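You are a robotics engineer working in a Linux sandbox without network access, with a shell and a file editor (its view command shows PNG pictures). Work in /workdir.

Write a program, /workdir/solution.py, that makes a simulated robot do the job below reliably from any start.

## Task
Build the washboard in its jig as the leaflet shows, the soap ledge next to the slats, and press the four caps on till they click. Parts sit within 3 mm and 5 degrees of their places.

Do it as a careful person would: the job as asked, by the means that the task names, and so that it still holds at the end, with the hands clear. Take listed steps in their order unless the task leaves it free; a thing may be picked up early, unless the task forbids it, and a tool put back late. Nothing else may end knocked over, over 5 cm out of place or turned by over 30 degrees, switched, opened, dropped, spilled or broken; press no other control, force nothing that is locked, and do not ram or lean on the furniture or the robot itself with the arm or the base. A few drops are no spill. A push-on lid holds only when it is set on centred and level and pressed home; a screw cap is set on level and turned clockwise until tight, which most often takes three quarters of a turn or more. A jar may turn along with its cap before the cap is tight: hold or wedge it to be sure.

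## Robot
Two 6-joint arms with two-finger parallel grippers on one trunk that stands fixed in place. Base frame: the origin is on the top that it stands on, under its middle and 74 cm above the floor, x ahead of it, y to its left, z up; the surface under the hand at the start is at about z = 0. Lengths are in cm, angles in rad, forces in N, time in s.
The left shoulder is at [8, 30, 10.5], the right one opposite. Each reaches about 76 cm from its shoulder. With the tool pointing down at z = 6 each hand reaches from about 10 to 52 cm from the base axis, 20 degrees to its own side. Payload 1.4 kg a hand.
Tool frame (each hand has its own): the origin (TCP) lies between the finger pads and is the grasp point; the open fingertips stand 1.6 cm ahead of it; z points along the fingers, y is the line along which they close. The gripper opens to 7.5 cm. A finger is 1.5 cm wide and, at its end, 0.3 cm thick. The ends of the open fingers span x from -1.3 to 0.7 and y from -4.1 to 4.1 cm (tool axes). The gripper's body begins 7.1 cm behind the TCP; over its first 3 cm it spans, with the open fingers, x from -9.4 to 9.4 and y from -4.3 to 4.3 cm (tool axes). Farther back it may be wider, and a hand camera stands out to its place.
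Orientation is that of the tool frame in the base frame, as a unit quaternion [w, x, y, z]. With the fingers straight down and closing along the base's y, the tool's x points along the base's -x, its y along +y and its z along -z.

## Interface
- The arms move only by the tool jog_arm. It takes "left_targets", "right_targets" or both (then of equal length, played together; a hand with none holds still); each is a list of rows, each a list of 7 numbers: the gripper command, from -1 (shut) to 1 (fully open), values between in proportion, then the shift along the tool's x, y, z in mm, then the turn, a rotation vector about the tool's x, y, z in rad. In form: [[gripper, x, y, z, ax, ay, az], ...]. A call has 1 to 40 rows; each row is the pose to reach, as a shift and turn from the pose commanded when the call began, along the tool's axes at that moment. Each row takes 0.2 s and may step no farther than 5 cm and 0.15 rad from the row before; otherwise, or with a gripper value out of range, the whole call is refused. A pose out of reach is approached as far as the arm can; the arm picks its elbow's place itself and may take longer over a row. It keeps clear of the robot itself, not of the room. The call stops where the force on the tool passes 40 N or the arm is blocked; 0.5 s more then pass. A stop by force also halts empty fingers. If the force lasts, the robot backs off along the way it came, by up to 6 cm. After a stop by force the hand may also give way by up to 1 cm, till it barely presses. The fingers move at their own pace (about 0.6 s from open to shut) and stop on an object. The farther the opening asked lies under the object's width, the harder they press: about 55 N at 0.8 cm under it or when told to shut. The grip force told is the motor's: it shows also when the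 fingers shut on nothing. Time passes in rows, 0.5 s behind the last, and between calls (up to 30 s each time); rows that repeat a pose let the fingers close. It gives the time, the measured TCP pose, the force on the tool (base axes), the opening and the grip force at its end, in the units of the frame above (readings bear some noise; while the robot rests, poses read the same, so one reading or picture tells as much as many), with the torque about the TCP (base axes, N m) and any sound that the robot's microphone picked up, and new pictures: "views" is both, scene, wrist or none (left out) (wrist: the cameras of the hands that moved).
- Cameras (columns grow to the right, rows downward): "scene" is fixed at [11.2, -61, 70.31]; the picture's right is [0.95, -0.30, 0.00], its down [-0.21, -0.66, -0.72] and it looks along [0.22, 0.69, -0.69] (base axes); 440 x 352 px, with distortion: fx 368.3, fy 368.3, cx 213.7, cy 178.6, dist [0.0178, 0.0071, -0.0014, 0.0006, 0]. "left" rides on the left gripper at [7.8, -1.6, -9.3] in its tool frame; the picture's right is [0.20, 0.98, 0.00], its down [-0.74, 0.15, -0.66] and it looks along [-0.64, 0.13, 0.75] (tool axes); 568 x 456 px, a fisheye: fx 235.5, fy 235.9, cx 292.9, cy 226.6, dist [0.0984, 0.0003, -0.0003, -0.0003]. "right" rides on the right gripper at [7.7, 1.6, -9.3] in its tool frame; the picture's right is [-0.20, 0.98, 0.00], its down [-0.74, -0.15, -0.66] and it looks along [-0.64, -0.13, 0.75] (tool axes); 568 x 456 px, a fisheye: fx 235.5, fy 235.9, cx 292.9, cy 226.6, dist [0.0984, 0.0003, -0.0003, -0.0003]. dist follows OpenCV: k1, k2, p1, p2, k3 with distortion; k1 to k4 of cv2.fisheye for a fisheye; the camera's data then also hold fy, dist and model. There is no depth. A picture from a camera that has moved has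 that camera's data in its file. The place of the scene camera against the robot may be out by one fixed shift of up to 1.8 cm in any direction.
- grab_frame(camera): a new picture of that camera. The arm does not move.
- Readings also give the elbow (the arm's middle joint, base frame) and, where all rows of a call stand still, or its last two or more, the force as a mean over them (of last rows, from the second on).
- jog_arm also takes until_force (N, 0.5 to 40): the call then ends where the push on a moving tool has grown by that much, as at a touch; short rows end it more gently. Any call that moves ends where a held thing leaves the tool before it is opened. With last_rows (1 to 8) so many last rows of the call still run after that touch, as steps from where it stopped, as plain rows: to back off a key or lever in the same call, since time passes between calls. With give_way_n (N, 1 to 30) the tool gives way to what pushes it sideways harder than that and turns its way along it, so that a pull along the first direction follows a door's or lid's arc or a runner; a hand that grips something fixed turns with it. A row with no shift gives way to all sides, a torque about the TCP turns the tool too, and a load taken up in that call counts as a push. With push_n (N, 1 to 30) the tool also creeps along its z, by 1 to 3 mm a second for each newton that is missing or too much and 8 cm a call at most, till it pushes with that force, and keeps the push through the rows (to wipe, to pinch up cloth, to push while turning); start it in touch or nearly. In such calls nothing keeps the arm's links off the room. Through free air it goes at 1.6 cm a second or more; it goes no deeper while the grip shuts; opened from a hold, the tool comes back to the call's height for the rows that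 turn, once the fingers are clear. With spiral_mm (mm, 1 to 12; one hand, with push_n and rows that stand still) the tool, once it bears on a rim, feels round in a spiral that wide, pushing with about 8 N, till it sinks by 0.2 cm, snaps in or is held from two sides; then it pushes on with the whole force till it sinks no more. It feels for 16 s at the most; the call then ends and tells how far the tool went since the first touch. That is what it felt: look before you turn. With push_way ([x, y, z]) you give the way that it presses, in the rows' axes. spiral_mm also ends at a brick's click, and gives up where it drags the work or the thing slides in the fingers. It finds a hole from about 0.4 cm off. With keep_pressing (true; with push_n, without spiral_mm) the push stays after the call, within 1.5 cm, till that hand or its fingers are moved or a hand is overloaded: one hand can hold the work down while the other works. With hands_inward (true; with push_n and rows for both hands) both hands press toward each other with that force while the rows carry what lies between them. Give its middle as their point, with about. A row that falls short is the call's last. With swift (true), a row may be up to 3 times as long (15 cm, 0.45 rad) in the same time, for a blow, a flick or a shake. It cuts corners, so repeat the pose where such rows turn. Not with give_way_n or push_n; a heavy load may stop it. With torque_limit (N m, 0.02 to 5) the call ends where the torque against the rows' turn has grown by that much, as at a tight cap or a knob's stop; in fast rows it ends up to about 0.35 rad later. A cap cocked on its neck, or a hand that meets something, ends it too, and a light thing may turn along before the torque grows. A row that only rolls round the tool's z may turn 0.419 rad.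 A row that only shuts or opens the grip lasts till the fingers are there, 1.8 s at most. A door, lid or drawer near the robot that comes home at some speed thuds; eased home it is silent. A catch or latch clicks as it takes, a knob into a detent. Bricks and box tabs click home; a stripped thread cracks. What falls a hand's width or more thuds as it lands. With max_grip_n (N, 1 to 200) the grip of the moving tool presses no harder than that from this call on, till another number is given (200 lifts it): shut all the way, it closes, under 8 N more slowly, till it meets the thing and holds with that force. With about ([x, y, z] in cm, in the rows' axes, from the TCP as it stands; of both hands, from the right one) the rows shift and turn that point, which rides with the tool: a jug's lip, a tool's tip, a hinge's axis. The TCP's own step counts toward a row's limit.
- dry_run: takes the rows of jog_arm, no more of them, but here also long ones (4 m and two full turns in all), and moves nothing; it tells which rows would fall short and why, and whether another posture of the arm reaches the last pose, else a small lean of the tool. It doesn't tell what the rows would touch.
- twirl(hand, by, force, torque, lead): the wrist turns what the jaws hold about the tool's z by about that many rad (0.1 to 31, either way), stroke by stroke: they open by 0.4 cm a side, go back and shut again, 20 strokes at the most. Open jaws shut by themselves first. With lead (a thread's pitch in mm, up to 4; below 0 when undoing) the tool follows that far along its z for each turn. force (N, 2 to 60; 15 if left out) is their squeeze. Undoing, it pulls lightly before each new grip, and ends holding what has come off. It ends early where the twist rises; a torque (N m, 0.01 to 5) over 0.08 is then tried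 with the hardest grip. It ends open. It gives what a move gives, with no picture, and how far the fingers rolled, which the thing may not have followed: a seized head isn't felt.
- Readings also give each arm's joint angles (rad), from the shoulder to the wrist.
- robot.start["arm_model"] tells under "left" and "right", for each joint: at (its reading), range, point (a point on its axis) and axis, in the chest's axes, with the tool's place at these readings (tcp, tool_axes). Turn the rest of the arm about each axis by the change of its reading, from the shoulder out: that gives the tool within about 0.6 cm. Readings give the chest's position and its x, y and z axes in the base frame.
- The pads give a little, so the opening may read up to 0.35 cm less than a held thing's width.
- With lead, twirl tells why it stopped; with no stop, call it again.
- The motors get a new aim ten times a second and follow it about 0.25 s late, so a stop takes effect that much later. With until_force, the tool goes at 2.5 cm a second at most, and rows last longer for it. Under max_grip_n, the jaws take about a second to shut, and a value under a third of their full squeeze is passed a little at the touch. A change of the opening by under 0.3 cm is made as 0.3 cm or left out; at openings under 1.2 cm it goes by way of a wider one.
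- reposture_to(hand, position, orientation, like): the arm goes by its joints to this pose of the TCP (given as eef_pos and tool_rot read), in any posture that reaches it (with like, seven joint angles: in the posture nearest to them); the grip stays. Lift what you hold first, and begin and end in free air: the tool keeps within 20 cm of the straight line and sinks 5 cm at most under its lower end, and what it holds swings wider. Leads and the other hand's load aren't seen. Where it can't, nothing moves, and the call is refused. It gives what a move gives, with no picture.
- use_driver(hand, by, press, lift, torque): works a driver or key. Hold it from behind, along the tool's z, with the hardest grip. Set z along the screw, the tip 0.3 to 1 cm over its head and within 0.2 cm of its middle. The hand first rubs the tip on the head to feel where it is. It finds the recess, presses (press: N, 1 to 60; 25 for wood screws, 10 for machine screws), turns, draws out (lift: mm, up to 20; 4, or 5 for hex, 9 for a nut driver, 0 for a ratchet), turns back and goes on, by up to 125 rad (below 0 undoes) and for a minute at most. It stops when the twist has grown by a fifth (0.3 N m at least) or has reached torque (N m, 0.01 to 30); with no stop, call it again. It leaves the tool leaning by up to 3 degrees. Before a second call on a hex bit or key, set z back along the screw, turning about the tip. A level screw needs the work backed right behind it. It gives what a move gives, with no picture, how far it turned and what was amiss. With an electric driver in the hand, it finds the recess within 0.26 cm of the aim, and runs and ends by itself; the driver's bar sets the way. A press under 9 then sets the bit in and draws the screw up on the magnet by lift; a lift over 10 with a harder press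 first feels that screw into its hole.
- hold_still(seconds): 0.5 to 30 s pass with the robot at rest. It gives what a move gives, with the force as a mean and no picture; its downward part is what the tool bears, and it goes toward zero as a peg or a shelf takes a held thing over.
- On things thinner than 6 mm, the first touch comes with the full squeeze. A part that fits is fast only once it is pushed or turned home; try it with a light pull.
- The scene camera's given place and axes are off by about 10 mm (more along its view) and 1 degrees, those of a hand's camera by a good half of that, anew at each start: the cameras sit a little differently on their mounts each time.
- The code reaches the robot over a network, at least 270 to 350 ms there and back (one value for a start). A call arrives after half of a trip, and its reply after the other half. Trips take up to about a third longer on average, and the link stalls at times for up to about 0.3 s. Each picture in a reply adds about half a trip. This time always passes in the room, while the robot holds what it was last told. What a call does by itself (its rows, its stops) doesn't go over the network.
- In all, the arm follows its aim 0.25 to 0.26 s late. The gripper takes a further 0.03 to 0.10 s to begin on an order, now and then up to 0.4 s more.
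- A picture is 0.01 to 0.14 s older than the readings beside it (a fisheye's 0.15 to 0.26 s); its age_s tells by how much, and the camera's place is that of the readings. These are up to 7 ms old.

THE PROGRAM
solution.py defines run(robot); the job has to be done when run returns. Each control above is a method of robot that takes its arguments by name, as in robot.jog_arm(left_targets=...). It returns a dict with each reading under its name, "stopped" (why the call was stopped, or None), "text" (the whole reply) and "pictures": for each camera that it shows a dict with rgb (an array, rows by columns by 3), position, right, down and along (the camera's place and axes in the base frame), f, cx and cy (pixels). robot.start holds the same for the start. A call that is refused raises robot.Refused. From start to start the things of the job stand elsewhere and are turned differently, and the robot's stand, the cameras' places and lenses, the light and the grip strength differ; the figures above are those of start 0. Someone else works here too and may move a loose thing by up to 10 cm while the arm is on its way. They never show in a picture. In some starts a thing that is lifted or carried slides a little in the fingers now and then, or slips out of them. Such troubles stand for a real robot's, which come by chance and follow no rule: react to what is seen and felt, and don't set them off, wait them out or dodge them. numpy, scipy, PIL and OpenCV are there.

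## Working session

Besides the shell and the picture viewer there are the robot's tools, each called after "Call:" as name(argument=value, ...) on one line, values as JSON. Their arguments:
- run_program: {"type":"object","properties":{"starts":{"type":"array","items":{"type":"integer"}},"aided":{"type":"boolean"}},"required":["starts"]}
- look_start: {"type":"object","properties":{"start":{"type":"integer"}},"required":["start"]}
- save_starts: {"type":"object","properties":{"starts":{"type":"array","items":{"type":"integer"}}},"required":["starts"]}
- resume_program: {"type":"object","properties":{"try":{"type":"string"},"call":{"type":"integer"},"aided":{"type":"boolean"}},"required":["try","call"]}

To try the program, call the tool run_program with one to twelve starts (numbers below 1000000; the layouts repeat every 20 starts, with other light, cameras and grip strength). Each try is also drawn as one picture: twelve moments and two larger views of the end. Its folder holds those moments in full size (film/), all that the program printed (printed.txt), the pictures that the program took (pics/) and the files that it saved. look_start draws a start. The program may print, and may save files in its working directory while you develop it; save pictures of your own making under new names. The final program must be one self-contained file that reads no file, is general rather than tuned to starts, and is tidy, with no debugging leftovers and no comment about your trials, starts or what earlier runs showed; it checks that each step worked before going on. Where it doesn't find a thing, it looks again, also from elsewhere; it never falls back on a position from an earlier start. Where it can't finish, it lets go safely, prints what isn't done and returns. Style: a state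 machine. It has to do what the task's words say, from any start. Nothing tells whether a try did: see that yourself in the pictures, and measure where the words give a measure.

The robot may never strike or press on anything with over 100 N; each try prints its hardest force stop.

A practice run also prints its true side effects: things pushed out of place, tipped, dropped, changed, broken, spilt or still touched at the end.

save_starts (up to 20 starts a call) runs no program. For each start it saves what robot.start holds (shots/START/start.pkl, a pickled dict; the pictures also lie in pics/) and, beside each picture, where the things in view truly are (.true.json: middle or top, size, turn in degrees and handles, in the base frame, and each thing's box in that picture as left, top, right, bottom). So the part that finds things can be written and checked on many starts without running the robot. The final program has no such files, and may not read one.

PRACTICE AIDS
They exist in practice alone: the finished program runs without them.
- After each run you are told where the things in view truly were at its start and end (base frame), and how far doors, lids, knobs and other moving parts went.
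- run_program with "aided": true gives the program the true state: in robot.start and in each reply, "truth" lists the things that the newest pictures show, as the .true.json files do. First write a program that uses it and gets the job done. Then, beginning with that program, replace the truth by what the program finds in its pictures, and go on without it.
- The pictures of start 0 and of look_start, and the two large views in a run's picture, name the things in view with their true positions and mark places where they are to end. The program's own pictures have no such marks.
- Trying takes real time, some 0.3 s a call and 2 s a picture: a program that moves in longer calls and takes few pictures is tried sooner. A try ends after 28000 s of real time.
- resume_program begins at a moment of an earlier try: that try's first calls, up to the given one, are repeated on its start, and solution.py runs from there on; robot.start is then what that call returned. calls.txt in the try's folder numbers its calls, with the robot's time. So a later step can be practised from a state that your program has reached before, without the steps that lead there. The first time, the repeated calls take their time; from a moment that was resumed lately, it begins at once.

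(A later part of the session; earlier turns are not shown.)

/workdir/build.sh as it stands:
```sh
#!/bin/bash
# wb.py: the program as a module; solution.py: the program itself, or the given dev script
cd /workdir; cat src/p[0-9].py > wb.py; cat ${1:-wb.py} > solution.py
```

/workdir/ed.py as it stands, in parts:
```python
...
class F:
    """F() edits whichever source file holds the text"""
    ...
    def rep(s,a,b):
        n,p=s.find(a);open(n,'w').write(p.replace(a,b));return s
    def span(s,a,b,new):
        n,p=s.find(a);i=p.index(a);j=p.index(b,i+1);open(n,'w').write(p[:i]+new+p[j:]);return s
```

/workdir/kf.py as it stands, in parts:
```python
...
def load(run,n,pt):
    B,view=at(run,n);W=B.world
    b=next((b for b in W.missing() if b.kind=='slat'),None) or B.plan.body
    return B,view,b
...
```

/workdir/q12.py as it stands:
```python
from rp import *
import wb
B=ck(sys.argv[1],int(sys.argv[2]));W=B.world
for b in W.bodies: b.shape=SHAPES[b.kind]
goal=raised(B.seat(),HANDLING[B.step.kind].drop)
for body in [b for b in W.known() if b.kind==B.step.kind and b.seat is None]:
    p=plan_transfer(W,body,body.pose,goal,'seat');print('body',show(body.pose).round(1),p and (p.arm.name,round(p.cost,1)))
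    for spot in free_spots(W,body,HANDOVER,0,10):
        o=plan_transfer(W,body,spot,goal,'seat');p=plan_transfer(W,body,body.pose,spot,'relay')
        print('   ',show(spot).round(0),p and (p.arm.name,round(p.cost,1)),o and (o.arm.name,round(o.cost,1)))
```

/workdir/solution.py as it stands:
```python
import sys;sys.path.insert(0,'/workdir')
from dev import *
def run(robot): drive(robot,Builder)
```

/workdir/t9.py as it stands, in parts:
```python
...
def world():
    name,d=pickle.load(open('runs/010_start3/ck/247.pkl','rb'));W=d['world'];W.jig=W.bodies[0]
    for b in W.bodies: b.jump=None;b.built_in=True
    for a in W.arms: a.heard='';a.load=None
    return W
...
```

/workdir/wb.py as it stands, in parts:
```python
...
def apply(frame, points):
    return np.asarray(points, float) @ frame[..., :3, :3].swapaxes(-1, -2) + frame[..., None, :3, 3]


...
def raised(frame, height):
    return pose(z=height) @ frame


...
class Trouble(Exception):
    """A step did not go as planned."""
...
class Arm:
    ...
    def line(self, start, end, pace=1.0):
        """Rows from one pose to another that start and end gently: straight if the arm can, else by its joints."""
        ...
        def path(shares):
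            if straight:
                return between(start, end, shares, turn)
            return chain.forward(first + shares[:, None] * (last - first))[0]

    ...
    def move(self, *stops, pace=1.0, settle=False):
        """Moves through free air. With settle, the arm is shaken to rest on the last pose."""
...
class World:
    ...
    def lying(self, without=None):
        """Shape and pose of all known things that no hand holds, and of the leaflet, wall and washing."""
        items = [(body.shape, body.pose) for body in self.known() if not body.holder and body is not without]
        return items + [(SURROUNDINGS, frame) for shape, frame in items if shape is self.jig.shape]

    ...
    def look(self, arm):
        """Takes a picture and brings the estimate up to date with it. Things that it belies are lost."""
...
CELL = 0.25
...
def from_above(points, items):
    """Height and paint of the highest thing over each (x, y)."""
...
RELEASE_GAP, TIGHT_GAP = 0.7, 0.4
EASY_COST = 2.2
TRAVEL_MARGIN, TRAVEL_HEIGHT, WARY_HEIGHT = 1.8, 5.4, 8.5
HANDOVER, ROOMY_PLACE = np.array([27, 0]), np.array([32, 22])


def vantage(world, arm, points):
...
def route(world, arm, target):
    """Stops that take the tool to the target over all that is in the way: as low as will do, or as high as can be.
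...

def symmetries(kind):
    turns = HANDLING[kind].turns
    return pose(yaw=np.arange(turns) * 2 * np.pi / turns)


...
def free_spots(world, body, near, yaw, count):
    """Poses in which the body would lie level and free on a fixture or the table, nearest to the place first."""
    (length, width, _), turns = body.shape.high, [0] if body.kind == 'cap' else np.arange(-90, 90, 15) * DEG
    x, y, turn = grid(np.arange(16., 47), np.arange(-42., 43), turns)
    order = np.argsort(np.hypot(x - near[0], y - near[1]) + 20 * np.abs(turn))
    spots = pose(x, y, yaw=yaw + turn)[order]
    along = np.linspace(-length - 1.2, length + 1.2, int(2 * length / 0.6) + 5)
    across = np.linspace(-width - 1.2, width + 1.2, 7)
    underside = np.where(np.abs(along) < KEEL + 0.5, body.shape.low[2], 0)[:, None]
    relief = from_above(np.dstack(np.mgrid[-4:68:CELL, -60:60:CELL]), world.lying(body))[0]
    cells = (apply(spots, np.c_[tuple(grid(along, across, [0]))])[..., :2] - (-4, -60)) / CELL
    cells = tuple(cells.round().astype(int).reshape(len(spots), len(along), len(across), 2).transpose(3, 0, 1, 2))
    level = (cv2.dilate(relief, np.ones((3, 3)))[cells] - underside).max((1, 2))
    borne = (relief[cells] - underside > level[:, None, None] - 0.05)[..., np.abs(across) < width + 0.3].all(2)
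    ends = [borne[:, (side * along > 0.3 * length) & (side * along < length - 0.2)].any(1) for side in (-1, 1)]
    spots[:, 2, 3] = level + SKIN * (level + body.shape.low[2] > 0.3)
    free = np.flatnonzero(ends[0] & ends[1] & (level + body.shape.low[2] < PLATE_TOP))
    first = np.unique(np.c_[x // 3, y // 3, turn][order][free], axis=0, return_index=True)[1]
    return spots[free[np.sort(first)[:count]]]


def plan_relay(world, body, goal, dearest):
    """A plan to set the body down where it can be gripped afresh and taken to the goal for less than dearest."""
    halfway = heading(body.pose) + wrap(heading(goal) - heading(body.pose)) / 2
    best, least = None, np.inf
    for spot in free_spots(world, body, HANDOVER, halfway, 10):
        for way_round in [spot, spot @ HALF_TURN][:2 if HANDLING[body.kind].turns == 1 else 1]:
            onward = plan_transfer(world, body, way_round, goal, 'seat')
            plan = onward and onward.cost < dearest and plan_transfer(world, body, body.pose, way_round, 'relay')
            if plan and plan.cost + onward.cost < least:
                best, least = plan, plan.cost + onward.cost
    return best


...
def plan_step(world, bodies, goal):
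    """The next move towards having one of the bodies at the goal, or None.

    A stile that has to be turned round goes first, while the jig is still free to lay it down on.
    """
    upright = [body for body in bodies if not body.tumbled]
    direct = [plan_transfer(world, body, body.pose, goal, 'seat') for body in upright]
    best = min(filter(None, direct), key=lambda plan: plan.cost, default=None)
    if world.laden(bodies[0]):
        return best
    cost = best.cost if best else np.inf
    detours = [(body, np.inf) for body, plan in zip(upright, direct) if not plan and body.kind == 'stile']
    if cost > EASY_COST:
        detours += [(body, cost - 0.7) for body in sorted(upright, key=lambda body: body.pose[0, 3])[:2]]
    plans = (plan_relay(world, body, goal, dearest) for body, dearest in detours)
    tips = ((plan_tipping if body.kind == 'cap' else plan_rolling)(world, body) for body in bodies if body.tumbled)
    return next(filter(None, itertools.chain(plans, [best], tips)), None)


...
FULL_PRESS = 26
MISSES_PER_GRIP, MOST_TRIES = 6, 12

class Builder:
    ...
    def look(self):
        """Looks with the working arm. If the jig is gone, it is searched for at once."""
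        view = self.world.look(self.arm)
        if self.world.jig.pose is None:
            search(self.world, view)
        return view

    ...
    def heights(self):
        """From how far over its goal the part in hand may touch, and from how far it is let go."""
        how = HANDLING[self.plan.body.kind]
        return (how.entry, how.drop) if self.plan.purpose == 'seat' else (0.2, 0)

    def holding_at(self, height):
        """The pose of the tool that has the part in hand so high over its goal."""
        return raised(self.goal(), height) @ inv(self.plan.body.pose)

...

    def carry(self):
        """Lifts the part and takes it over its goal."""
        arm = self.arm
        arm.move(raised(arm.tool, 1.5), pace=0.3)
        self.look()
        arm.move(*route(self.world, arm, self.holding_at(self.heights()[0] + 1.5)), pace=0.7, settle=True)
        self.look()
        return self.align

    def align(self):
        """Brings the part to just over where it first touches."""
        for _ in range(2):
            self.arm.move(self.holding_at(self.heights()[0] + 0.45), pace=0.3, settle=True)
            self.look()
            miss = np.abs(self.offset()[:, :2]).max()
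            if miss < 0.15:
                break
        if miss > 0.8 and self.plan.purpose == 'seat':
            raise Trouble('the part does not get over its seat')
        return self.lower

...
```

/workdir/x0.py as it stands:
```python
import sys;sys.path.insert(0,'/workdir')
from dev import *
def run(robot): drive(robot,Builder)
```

```bash
cd /workdir && grep -h "relay at" runs/03[4-9]_*/dev.txt runs/04*/dev.txt /dev/null -H | sed 's/runs.//; s/.dev.txt//; s/  */ /g' | cut -c1-150; echo; grep -H "seat at" runs/03[4-9]_*/dev.txt runs/04*/dev.txt | sed 's/runs.//; s/.dev.txt//; s/  */ /g' | awk '{for(i=1;i<=NF;i++) if($i=="cost" && $(i+1)>1.9) print}' | cut -c1-150
```

```text
034_start43:== the far left cap right relay at [ 29. -36.7 1.4 -0.1 0.1 -0.8] cost 0.9 grip [ 0.1 0. 1.2 -0. 0. -0. ] t 753.3
034_start47:== the right strip left relay at [35.6 16.3 1.6 0.5 0. -1. ] cost 0.5 grip [-4.1 -0. 1.9 -0. -8. -0. ] t 635.8
034_start48:== the far left cap right relay at [ 26.4 -39.2 1.5 -0. -0. 0.9] cost 1.0 grip [ 0.1 -0.1 1.2 -0. 0. -45. ] t 772.3
034_start49:== the right strip left relay at [30.7 35. 1.5 -0.1 0.1 1.8] cost 4.3 grip [ 5.4 0. 1.9 -0. 10. -0. ] t 629.6
034_start49:== the far left cap right relay at [ 23.9 -31.9 1.5 -0.3 0. 0.3] cost 1.2 grip [ 0.1 0. 1.2 0. 0. 30. ] t 874.0
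034_start50:== the left stile right relay at [ 25.7 13.4 1.3 -0.1 5.2 -178.8] cost 1.3 grip [ 5.9 -0. 1.9 0. -8. 180. ] t 148.7
034_start52:== the far left cap right relay at [ 28. -32.7 1.5 -0. -0. 0.1] cost 0.9 grip [ 0.1 -0. 1.2 0. -0. -30. ] t 989.6
034_start55:== the far left cap right relay at [ 28.7 -32. 1.5 -0. 0. 0.1] cost 0.9 grip [ 0.1 0. 1.2 0. 0. 15. ] t 893.9
034_start57:== the far left cap right relay at [ 27.1 -32.9 1.5 -0. -0. -95.2] cost 0.9 grip [ 0. 0.1 1.2 0. 0. 60. ] t 769.0
034_start58:== the right strip left relay at [28.1 37.7 1.5 0.1 0.1 1.3] cost 2.8 grip [-3.6 0. 1.9 0. 10. -0. ] t 734.6
034_start58:== the near right cap right relay at [ 18. -33. 1.5 -0.2 0.2 -0.5] cost 2.5 grip [ 0.3 0.3 1.3 0. 10. 45. ] t 1156.4
038_start57:== the far left cap right relay at [ 26.7 -32.5 1.5 -0. -0. -133.9] cost 1.0 grip [ -0.1 0.1 1.2 -0. 0. 120. ] t 721.0
038_start59:== the far left cap right relay at [ 27.3 -38.2 1.5 0. 0. -0.4] cost 0.9 grip [ 0.1 -0.1 1.2 0. -0. -45. ] t 878.0
038_start61:== the right strip left relay at [35.1 15.3 1.6 0.7 -0. -4.3] cost 0.5 grip [-4.1 -0. 1.9 0. -8. -0. ] t 600.0
038_start77:== the far left cap right relay at [ 27.1 -33. 1.5 0. -0. -0.1] cost 0.9 grip [0.1 0. 1.2 0. 0. 0. ] t 748.0
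038_start79:== the far left cap right relay at [ 27.6 -38.1 1.5 -0. 0. 0.1] cost 0.9 grip [ 0.1 -0.1 1.2 0. -0. -45. ] t 1004.7
038_start97:== the far left cap right relay at [ 27. -32.5 1.5 -0. 0. 0.1] cost 0.9 grip [ 0.1 -0. 1.2 0. 0. -30. ] t 739.2
039_start51:== the far left cap right relay at [ 26.5 -27.5 1.6 -0.1 -0. 1.3] cost 0.8 grip [ 0.1 -0. 1.2 0. 0. 0. ] t 733.9
039_start52:== the far left cap right relay at [ 28.2 -32.6 1.5 -0. -0. 0.3] cost 0.9 grip [ 0.1 -0. 1.2 -0. 0. -15. ] t 812.8
039_start53:== the far left cap right relay at [ 26.9 -38. 1.5 -0. 0. -0.1] cost 0.9 grip [ 0.1 -0. 1.2 -0. 0. 0. ] t 733.9
039_start54:== the right strip left relay at [37.7 18.7 1.6 0.6 0. -1.6] cost 0.6 grip [-4.1 -0. 1.9 -0. -8. 0. ] t 648.5
039_start54:== the right strip left relay at [33.1 6.9 -0.1 -0.4 -0.1 -0.9] cost 1.7 grip [-4.1 0. 1.9 0. -8. -0. ] t 708.5
039_start56:== the left stile left relay at [ 28.9 15.9 1.6 -0.1 0.1 174.6] cost 1.5 grip [ 5.7 0. 1.9 0. 0. 180. ] t 118.0
039_start56:== the right strip left relay at [32.7 31.4 1.5 0.2 0.1 -2.5] cost 1.5 grip [-4.1 0. 1.9 -0. -8. 0. ] t 1118.5
039_start58:== the right strip left relay at [28. 37.8 1.5 0.2 0. 1.3] cost 2.8 grip [-3.6 0. 1.9 0. 10. 0. ] t 619.9
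039_start58:== the near right cap right relay at [ 18.1 -32.9 1.5 -0.1 0.2 0.1] cost 2.5 grip [ 0.3 0.3 1.3 -0. 10. 45. ] t 1043.8
039_start60:== the far left cap right relay at [ 26.9 -32.6 1.4 -0. 0.1 -0.2] cost 0.9 grip [ 0.1 0. 1.2 -0. -0. -0. ] t 757.8
039_start60:== the far left cap left relay at [20. -4. 0.5 -0.1 -0. -0.4] cost 1.6 grip [ -0.1 0.1 1.3 0. -8. -30. ] t 818.9
039_start62:== the left stile left relay at [ 28.7 23.2 1.6 -0.4 -0. 174.5] cost 1.8 grip [ 2.9 0. 1.9 -0. -8. 180. ] t 152.5
039_start62:== the right strip left relay at [38.1 17.6 1.6 0.4 0. -1.4] cost 0.6 grip [-4.1 0. 1.9 -0. -8. -0. ] t 702.1
039_start63:== the far left cap right relay at [ 29.1 -36.7 1.5 -0.1 0.3 -0.4] cost 0.9 grip [ 0.1 0. 1.2 0. -0. -0. ] t 727.1
039_start65:== the left strip left relay at [34.5 26.1 1.5 -0. 0.1 10.6] cost 0.7 grip [-3.9 -0. 1.8 0. 0. -0. ] t 696.1
039_start66:== the right strip left relay at [30.5 30.9 1.6 -0.2 0.1 3. ] cost 0.9 grip [-3.9 0. 1.8 0. 0. -0. ] t 727.8
039_start79:== the far left cap right relay at [ 27.7 -38. 1.5 0. 0. 0.1] cost 1.0 grip [ 0.1 -0.1 1.2 -0. 0. -45. ] t 831.5
040_start56:== the right strip left relay at [32.7 31.5 1.5 0.2 0.2 -2.6] cost 1.2 grip [-4.1 0. 1.9 0. -8. 0. ] t 1176.5
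044_start56:== the left strip left relay at [32.6 31.6 1.5 0.1 0.1 -2.4] cost 1.4 grip [-4.1 0. 1.9 -0. -8. 0. ] t 1037.8
045_start56:== the left stile left relay at [ 29. 15.8 1.6 -0.1 0.1 174.5] cost 1.6 grip [ 5.7 0. 1.8 0. -0. 180. ] t 135.0
045_start56:== the far left cap right relay at [ 22.3 -38.6 1.5 -0. 0. 0.2] cost 1.1 grip [ 0.1 0. 1.2 0. -0. 15. ] t 923.3
045_start67:== the right strip left relay at [35.7 16.2 1.5 0.3 -0. -1.5] cost 0.5 grip [-4.1 -0. 1.9 -0. -8. 0. ] t 690.1
045_start68:== the far left cap right relay at [ 26.3 -39.3 1.5 -0. 0. 0.4] cost 1.0 grip [ 0.1 -0.1 1.2 -0. 0. -45. ] t 948.0
045_start69:== the right strip left relay at [30.7 35.2 1.5 -0. -0. 2. ] cost 4.9 grip [ 8.4 0. 1.9 -0. 10. -0. ] t 684.3
045_start69:== the right strip left relay at [29.5 35.8 1.5 2.2 -0.3 1.3] cost 4.4 grip [ 5.4 0. 1.9 0. 10. -0. ] t 773.5
045_start69:== the far left cap right relay at [ 24.1 -31.7 1.5 -0.4 0.1 -0.7] cost 1.2 grip [ 0.1 0.1 1.2 -0. 0. 30. ] t 1003.5
045_start70:== the left stile right relay at [ 25.5 13.3 1.3 0.2 5.2 -179.2] cost 1.2 grip [ 5.9 0. 1.9 0. -8. 180. ] t 161.5
045_start70:== the far left cap right relay at [ 27.3 -37.7 1.5 -0. 0.1 107. ] cost 0.9 grip [ 0. -0.1 1.2 0. 0. -90. ] t 969.7
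045_start71:== the far left cap right relay at [ 26.9 -27.6 1.5 -0.1 -0. -0.7] cost 0.8 grip [ 0.1 0. 1.2 -0. -0. -0. ] t 808.1
045_start72:== the far left cap right relay at [ 28.1 -32.6 1.5 0. 0. 1.1] cost 0.9 grip [ 0.1 -0. 1.2 0. -0. -30. ] t 842.9
045_start73:== the far left cap right relay at [ 27.1 -37.9 1.5 0. 0. -0.4] cost 0.9 grip [ 0.1 -0. 1.2 -0. 0. -15. ] t 873.3
045_start74:== the right strip left relay at [37.5 18.7 1.6 0.5 0.1 -1.3] cost 0.6 grip [-4.1 -0. 1.9 -0. -8. 0. ] t 629.4
045_start76:== the left stile left relay at [ 28.9 16. 1.6 -0.2 0.2 174.6] cost 1.5 grip [ 5.7 0. 1.9 -0. 0. 180. ] t 141.9
045_start76:== the left strip left relay at [32.5 31.8 1.5 -0.2 0.1 -2.7] cost 1.2 grip [-4.1 0. 1.9 -0. -8. 0. ] t 776.8
045_start76:== the left strip right relay at [21. 11. -0.1 0.3 -0.2 -1.9] cost 2.0 grip [-4.1 0. 1.9 -0. -8. 0. ] t 838.0
045_start86:== the left strip left relay at [30.5 30.9 1.5 0. 0. 3. ] cost 0.8 grip [-3.9 0. 1.8 -0. -0. -0. ] t 784.5
045_start96:== the left stile left relay at [ 28.8 15.9 1.6 -0.1 0.1 174.6] cost 1.5 grip [ 5.7 0. 1.8 0. -0. 180. ] t 131.5

034_start46:== the right strip left seat at [30.9 20.6 1.6 0.9 0.1 3.3] cost 2.1 grip [ -1.6 0. 2. -0. -24. -0. ] t 641.5
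034_start46:== the left strip left seat at [30.2 31. 1.5 -0.1 0.1 3.1] cost 2.2 grip [ 7.7 0. 2. -0. -16. -0. ] t 710.3
034_start47:== the left strip left seat at [35.8 26.8 1.5 0. 0.1 -1.1] cost 2.2 grip [ -1.6 0. 2. 0. -24. -0. ] t 835.1
034_start49:== the left strip left seat at [31. 24.7 1.6 0.5 -0. 1.9] cost 2.2 grip [ 7.7 -0. 2. 0. -16. 0. ] t 774.5
034_start50:== the far left cap right seat at [ 42.9 -37.7 1.5 -0. -0. 0.9] cost 2.1 grip [ -0.6 -0.4 1.3 0. -30. 30. ] t 859.0
034_start55:== the name board right seat at [ 51.1 -18.8 1.6 0.6 -0.1 -89.1] cost 2.0 grip [ 3.6 -2. 2.7 0. -24. 180. ] t 193.1
034_start57:== the left strip left seat at [35.8 26.7 1.6 0.6 0.1 -8.1] cost 2.0 grip [ -1.6 0. 2. -0. -24. 0. ] t 666.4
034_start58:== the left strip left seat at [28.3 27.1 1.6 0.9 0.1 1.6] cost 2.1 grip [ 7.9 0. 1.9 -0. -8. -0. ] t 872.2
034_start58:== the far left cap right seat at [ 28.1 -33.1 1.5 -0.2 0. 1.1] cost 2.1 grip [ -0.2 -0.7 1.3 -0. -30. 75. ] t 939.4
038_start61:== the left strip left seat at [35.8 25.9 1.5 -0.1 0. -3.9] cost 2.1 grip [ -1.6 0. 2. 0. -24. 0. ] t 741.6
038_start77:== the left strip left seat at [35.8 26.7 1.6 0.4 -0. -8.3] cost 2.0 grip [ -1.6 0. 2. -0. -24. -0. ] t 676.9
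038_start79:== the right strip left seat at [37.3 22.6 1.5 1. 0. 6.3] cost 2.0 grip [ -4.6 -0. 2. -0. -24. -0. ] t 849.3
038_start97:== the left strip left seat at [35.5 27.1 1.6 0.6 0. -8.1] cost 2.0 grip [ -4.6 0. 2. -0. -24. 0. ] t 663.5
039_start51:== the far right cap right seat at [ 36.4 -27.8 1.5 0.1 -0. 2.3] cost 2.0 grip [ -0.4 -0.6 1.3 0. -30. 60. ] t 961.8
039_start54:== the left strip left seat at [38. 29.1 1.5 0.2 -0. -1.4] cost 2.0 grip [ -4.6 0. 2. -0. -24. 0. ] t 840.8
039_start56:== the right strip left seat at [32.2 21.2 1.6 0.5 0.1 -2.8] cost 2.1 grip [ -1.6 -0. 2. -0. -24. -0. ] t 649.0
039_start56:== the right strip right seat at [ 39.1 -28.1 1.5 -0.3 -0. -74. ] cost 2.3 grip [ 1.4 0. 2. 0. -24. -0. ] t 1643.7
039_start56:== the right strip right seat at [ 35.2 -10.7 3.7 -0.9 -0.5 1.5] cost 2.2 grip [ 7.7 0. 2. 0. -16. -0. ] t 1721.8
039_start58:== the left strip left seat at [28.2 27.3 1.6 0.9 0.1 1.7] cost 2.1 grip [ 7.9 0. 1.9 0. -8. -0. ] t 757.7
039_start58:== the far left cap right seat at [ 28.1 -32.9 1.5 -0.2 -0. 1.2] cost 2.1 grip [ -0.2 -0.7 1.3 0. -30. 75. ] t 824.9
039_start66:== the right strip left seat at [31. 20.5 1.6 0.8 -0. 2.8] cost 2.2 grip [ -1.6 0. 2. -0. -24. -0. ] t 688.2
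039_start66:== the left strip left seat at [30.8 20.6 1.6 -0.1 0. 2.7] cost 2.2 grip [ 7.7 0. 2. -0. -16. -0. ] t 849.0
040_start56:== the right strip right seat at [31. 16.2 1.6 -1.1 0.3 0.6] cost 2.3 grip [ -7.6 0. 2. -0. -24. -0. ] t 1498.2
040_start56:== the right strip left seat at [31.1 16.3 1.6 -0.8 0.3 0.9] cost 2.7 grip [ -4.6 0. 2. 0. -24. 0. ] t 1775.1
040_start56:== the right strip left seat at [45.2 39.1 -0.2 -1.8 1.6 -0.5] cost 2.2 grip [-10.6 -0. 2. 0. -24. 0. ] t 2058.3
044_start56:== the right stile right seat at [ 33.4 -10.5 2.2 -19.5 -0. -0.7] cost 2.8 grip [-10.7 0. 2.6 -0. -8. 0. ] t 885.7
045_start56:== the left strip left seat at [32.8 31.8 1.5 -0. 0.1 -3.6] cost 2.2 grip [ 7.7 0. 2. 0. -16. 0. ] t 851.9
045_start67:== the left strip left seat at [36. 26.7 1.5 -0.1 0.1 -1.3] cost 2.1 grip [ -1.6 0. 2. 0. -24. -0. ] t 833.5
045_start68:== the left strip left seat at [37.6 32.2 1.4 -0.8 -1. 1.3] cost 2.1 grip [ -4.6 -0. 2. 0. -24. 0. ] t 859.8
045_start69:== the right strip left seat at [31.1 24.4 1.6 0.6 -0. 2.1] cost 2.1 grip [ -1.6 0. 2. -0. -24. 0. ] t 845.0
045_start69:== the left strip right seat at [ 33.1 -17.1 0.7 0.4 0.4 -179.5] cost 2.2 grip [ 4.6 0. 2. 0. -24. 180. ] t 923.4
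045_start71:== the name board right seat at [ 49.6 -15.3 1.6 0.5 -0.2 -91.4] cost 2.2 grip [ 3.7 -2. 2.7 0. -30. 180. ] t 205.8
045_start71:== the far right cap right seat at [ 36.8 -27.7 1.5 0.3 0.4 -0.7] cost 2.0 grip [ -0.4 -0.6 1.3 -0. -30. 60. ] t 1058.1
045_start73:== the left strip left seat at [37. 22. 1.5 -0.7 0.7 -3.5] cost 2.0 grip [ -1.6 0. 2. -0. -24. 0. ] t 792.7
045_start74:== the left strip left seat at [37.7 29.2 1.5 -0.1 0.1 -1.3] cost 2.0 grip [ -1.6 0. 2. 0. -24. -0. ] t 777.5
045_start76:== the right strip left seat at [32.1 21.3 1.6 0.6 -0. -2.7] cost 2.1 grip [ -1.6 0. 2. -0. -24. 0. ] t 689.6
045_start76:== the left strip right seat at [17. 11. -0.1 0.1 -0. -1.7] cost 2.3 grip [ -4.7 0. 2. -0. -30. -0. ] t 901.8
045_start96:== the right strip left seat at [32.1 21.2 1.6 0.5 0. -2.9] cost 2.1 grip [ -1.6 0. 2. -0. -24. -0. ] t 722.9
045_start96:== the left strip left seat at [32.5 31.7 1.6 -0.1 0.2 -2.8] cost 2.2 grip [ 7.7 0. 2. -0. -16. -0. ] t 797.9
```

```bash
cd /workdir && python q12.py 045_start69 215; cat dev.py | head -120
```

```text
body [31.1 24.6  1.6  0.7 -0.1  1.9] ('left', np.float64(2.2))
    [ 27. -17.   1.   0.  -0.   0.] ('left', np.float64(3.4)) ('left', np.float64(1.7))
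    [ 26. -17.   1.   0.  -0.   0.] ('left', np.float64(3.2)) ('left', np.float64(1.7))
    [ 30. -17.   1.   0.  -0.   0.] ('left', np.float64(3.8)) ('right', np.float64(1.8))
    [ 33. -17.   1.   0.  -0.   0.] ('left', np.float64(4.3)) ('right', np.float64(1.5))
    [ 27. -19.   1.   0.  -0.   0.] ('left', np.float64(4.3)) ('right', np.float64(2.3))
    [28. 19.  2.  0. -0.  0.] ('left', np.float64(0.7)) ('left', np.float64(2.3))
    [ 26. -19.   1.   0.  -0.   0.] ('left', np.float64(4.1)) ('right', np.float64(2.3))
    [ 30. -19.   1.   0.  -0.   0.] ('left', np.float64(4.9)) ('right', np.float64(2.0))
    [30. 19.  2.  0. -0.  0.] ('left', np.float64(0.7)) ('left', np.float64(2.0))
    [ 36. -17.   1.   0.  -0.   0.] ('left', np.float64(5.0)) ('right', np.float64(1.3))
body [30.7 35.2  1.5 -0.  -0.   2. ] ('left', np.float64(2.3))
    [ 27. -17.   1.   0.  -0.   0.] ('left', np.float64(3.5)) ('left', np.float64(1.7))
    [ 26. -17.   1.   0.  -0.   0.] ('left', np.float64(3.3)) ('left', np.float64(1.7))
    [ 30. -17.   1.   0.  -0.   0.] ('left', np.float64(3.9)) ('right', np.float64(1.8))
    [ 33. -17.   1.   0.  -0.   0.] ('left', np.float64(4.3)) ('right', np.float64(1.5))
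    [ 27. -19.   1.   0.  -0.   0.] ('left', np.float64(4.4)) ('right', np.float64(2.3))
    [28. 19.  2.  0. -0.  0.] ('left', np.float64(0.9)) ('left', np.float64(2.3))
    [ 26. -19.   1.   0.  -0.   0.] ('left', np.float64(4.1)) ('right', np.float64(2.3))
    [ 30. -19.   1.   0.  -0.   0.] ('left', np.float64(5.0)) ('right', np.float64(2.0))
    [30. 19.  2.  0. -0.  0.] ('left', np.float64(0.8)) ('left', np.float64(2.0))
    [ 36. -17.   1.   0.  -0.   0.] ('left', np.float64(5.0)) ('right', np.float64(1.3))
"""dev harness: recorder, checkpoints, truth-init, overlays"""
import sys,os,pickle,time,json,traceback
sys.path.insert(0,'/workdir')
import wb
from wb import *
from dv import true_pose,KIND,overlay,show,init_truth
from PIL import Image
class Rec:
    def __init__(s,robot,n=0): s._r=robot;s.start=robot.start;s.Refused=robot.Refused;s.n=n;s.log=[('start',{},robot.start)];s.truth=robot.start.get('truth',[]);s.t=0
    def __getattr__(s,name):
        if name.startswith('_'): raise AttributeError(name)
        def call(**kw):
            r=getattr(s._r,name)(**kw);s.n+=1;s.log.append((name,kw,r));s.t=r.get('t',s.t)
            if r.get('truth'): s.truth=r['truth']
            if name!='grab_frame' and (r.get('stopped') or r.get('heard')): say('   !!',s.n,r.get('stopped'),r.get('heard'))
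            return r
        return call
    def __reduce__(s): return (int,())
LOG=open('dev.txt','a') if os.path.basename(os.getcwd())!='workdir' else sys.stdout
def say(*a): print(*a,file=LOG,flush=True)
CUR=SimpleNamespace(B=None,R=None,state='')
_look=World.look
def look(W,arm):
    t=time.time();v=_look(W,arm);B=CUR.B;s=''
    if B and B.plan and B.plan.body.pose is not None:
        b=B.plan.body;m=b.match
        s='%s n%d s%.2f'%(b.kind,m.size,m.support) if m else ''
        if CUR.state in('reach','examine'): s+=' off '+str((diff(arm.tool,b.pose@B.plan.grip)*[1,1,1,57,57,57]).round(2))
        else:
            try: g=facing(b.kind,B.goal(),b.place);s+=' off '+str((diff(g,b.place)*[1,1,1,57,57,57]).round(2))
            except Exception as e: s+=' ?'
            if b.holder: s+=' G '+str((diff(inv(B.plan.grip),b.pose)*[1,1,1,57,57,57]).round(2))
        j=W.jig.match;s+=' jig n%d s%.2f'%(j.size,j.support) if j else ''
    say('   look',CUR.R.n,arm.name[0],s)
    for o in W.known():
        if (o.seat is not None or o is W.jig) and o.match is not None and o.match.support<(.5 if o is W.jig else .3) and o.match.size>max(12,.5*full_size(v,o)): say('   WEAK',o.kind,'n%d s%.2f'%(o.match.size,o.match.support))
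    os.makedirs('ov',exist_ok=True)
    Image.fromarray(overlay(W,v,1.5)).save('ov/%03d.jpg'%CUR.R.n,quality=90)
    return v
World.look=look
def layout_truth(start):
    import t7
    return t7.layout(start%20)
_adopt=wb.adopt
def adopt(W,view,b,fit):
    was=b.pose is not None;_adopt(W,view,b,fit)
    say('   %s'%('RECONSIDER' if was else 'found'),b.kind,show(b.pose).round(1),'n%d s%.2f'%(fit.news.size,fit.news.support))
    Image.fromarray(overlay(W,view,1.5)).save('ov/%03d.jpg'%CUR.R.n,quality=90)
wb.adopt=adopt
_lose=World.lose
def lose(W,b):
    say('   LOSE',b.kind,show(b.place).round(1),'n%d s%.2f'%(b.match.size,b.match.support));_lose(W,b)
World.lose=lose
def _print(*a):
    say('   TROUBLE',*a)
    if sys.exc_info()[0] and issubclass(sys.exc_info()[0],ValueError): say(traceback.format_exc())
wb.print=_print
def drive(robot,cls,resume=None,first='survey',stop=None,truth=False):
    if resume:
        run,n=resume;name,d=pickle.load(open(f'/workdir/runs/{run}/ck/{n}.pkl','rb'))
        R=Rec(robot,n);B=cls.__new__(cls);B.__dict__.update(d)
        for a in B.world.arms: a.robot=R;a.__dict__.setdefault('mishaps',[]);a.chain.limits[2]=ELBOW_BEND;a.take(robot.start)
        if B.plan and B.plan.body.pose is not None: B.plan.__dict__.setdefault('origin',B.plan.body.place)
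        for old,new in zip(B.steps,leaflet_steps()): old.local,old.contacts=new.local,new.contacts
        if 'robot' in d: B.robot=R
        B.__dict__.setdefault('tour',[]);B.__dict__.setdefault('level',B.step.local[2,3])
        for st in B.steps: st.__dict__.setdefault('misses',0)
        for b in B.world.bodies:
            b.shape=SHAPES[b.kind];b.__dict__.setdefault('handled',bool(b.holder))
            if not hasattr(b,'seat'):
                st=[s for s in B.steps if s.body is b];b.checked=False
                b.seat=facing(b.kind,st[0].local,inv(B.world.jig.pose)@b.pose) if st else None
                b.jump=None if b.jump is None else np.diag(b.jump)
        state=getattr(B,first if first!='survey' else name)
    else:
        R=Rec(robot);B=cls(R);state=getattr(B,first)
        if truth:
            here=os.getcwd();st=int(here.split('start')[-1].split('_')[0]);os.chdir('/workdir');TR=layout_truth(st);os.chdir(here)
            init_truth(B.world,TR,(.1,.1,.03,.002,.002,.01))
    CUR.B,CUR.R=B,R;os.makedirs('ck',exist_ok=True)
    try:
        while state:
            CUR.state=state.__name__
            pickle.dump((CUR.state,B.__dict__),open('ck/%d.pkl'%R.n,'wb'))
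            if CUR.state=='examine':
                p=B.plan;say('==',B.step.name,p.arm.name,p.purpose,'at',show(p.body.pose).round(1),'cost %.1f'%p.cost,'grip',show(p.grip@inv(DOWN)).round(1),'t',R.t)
            say(CUR.state,R.n,'cpu %.0f'%time.process_time() if CUR.state in('reach','finish','choose') else '')
            if stop and stop(B,CUR.state): break
            state=B.advance(state) if hasattr(B,'advance') else state()
    except Exception: say(traceback.format_exc());print(traceback.format_exc()[-600:])
    finally: pickle.dump(R.log,open('log.pkl','wb'))
    return B
```

```bash
cd /workdir && cat ed.py && cat > /tmp/e.py <<'EOF'
import sys; sys.path.insert(0,'/workdir')
from ed import F
F().rep('''TRAVEL_MARGIN, TRAVEL_HEIGHT, WARY_HEIGHT = 1.8, 5.4, 8.5
''','''TRAVEL_MARGIN, TRAVEL_HEIGHT, WARY_HEIGHT = 1.8, 5.4, 8.5
STRIDE = 5
STAND_FRONT = 12
''')
F().rep('''def symmetries(kind):
''','''def first_leg(arm, stops):
    """The stops, cut short where a long load has gone a stride sideways."""
    points = apply(arm.load.pose, arm.load.shape.outline)
    for number, (start, end) in enumerate(zip([arm.tool] + stops, stops)):
        rows = arm.line(start, end, pace=0.15)
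        gone = np.linalg.norm((apply(rows, points) - apply(start, points))[..., :2], axis=2).max(1)
        if arm.load.kind != 'cap' and gone[-1] > STRIDE + 1:
            return stops[:number] + [rows[np.argmax(gone > STRIDE - 0.5)]]
    return stops


def symmetries(kind):
''')
F().rep('''    relief = from_above(np.dstack(np.mgrid[-4:68:CELL, -60:60:CELL]), world.lying(body))[0]
''','''    table = np.dstack(np.mgrid[-4:68:CELL, -60:60:CELL])
    relief = np.where(table[..., 0] < STAND_FRONT, WARY_HEIGHT, from_above(table, world.lying(body))[0])
''')
F().rep('''    """A plan to set the body down where it can be gripped afresh and taken to the goal for less than dearest."""''',
'''    """A plan to set the body down where it can be gripped afresh and taken to the goal for less than dearest.

    Setting it down needs no precision, so that move counts half.
    """''')
F().rep('''            if plan and plan.cost + onward.cost < least:''','''            if plan and plan.cost / 2 + onward.cost < dearest and plan.cost + onward.cost < least:''')
F().rep('''(body, cost - 0.7) for body''','''(body, cost - 0.4) for body''')
F().rep('EASY_COST = 2.2','EASY_COST = 2.4')
F().span('''    def carry(self):''','''    def align(self):''','''    def carry(self):
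        """Lifts the part and takes it over its goal, looking at every stride whether it has slid in the fingers."""
        arm = self.arm
        arm.move(raised(arm.tool, 1.5), pace=0.3)
        self.look()
        for _ in range(MOST_STRIDES):
            stops = route(self.world, arm, self.holding_at(self.heights()[0] + 1.5))
            leg = first_leg(arm, stops)
            arm.move(*leg, pace=0.7, settle=leg is stops)
            self.look()
            if leg is stops:
                return self.align
        raise Trouble('the part does not get over its goal')

''')
F().rep('MISSES_PER_GRIP, MOST_TRIES = 6, 12','MISSES_PER_GRIP, MOST_TRIES, MOST_STRIDES = 6, 12, 30')
EOF
python /tmp/e.py && ./build.sh x0.py && grep -n "def carry" -A 18 wb.py && awk 'length>120' wb.py; python -c "import wb"
```

```text
import glob
class F:
    """F() edits whichever source file holds the text"""
    def __init__(s,n=None): s.names=[n if '.' in n else f'src/{n}.py'] if n and not n.startswith('p') else sorted(glob.glob('src/p[0-9].py'))
    def find(s,a):
        hits=[(n,open(n).read()) for n in s.names];hits=[(n,p) for n,p in hits if a in p]
        assert sum(p.count(a) for n,p in hits)==1,([p.count(a) for n,p in hits],a)
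        return hits[0]
    def rep(s,a,b):
        n,p=s.find(a);open(n,'w').write(p.replace(a,b));return s
    def span(s,a,b,new):
        n,p=s.find(a);i=p.index(a);j=p.index(b,i+1);open(n,'w').write(p[:i]+new+p[j:]);return s
1809:    def carry(self):
1810-        """Lifts the part and takes it over its goal, looking at every stride whether it has slid in the fingers."""
1811-        arm = self.arm
1812-        arm.move(raised(arm.tool, 1.5), pace=0.3)
1813-        self.look()
1814-        for _ in range(MOST_STRIDES):
1815-            stops = route(self.world, arm, self.holding_at(self.heights()[0] + 1.5))
1816-            leg = first_leg(arm, stops)
1817-            arm.move(*leg, pace=0.7, settle=leg is stops)
1818-            self.look()
1819-            if leg is stops:
1820-                return self.align
1821-        raise Trouble('the part does not get over its goal')
1822-
1823-    def align(self):
1824-        """Brings the part to just over where it first touches."""
1825-        for _ in range(2):
1826-            self.arm.move(self.holding_at(self.heights()[0] + 0.45), pace=0.3, settle=True)
1827-            self.look()
```

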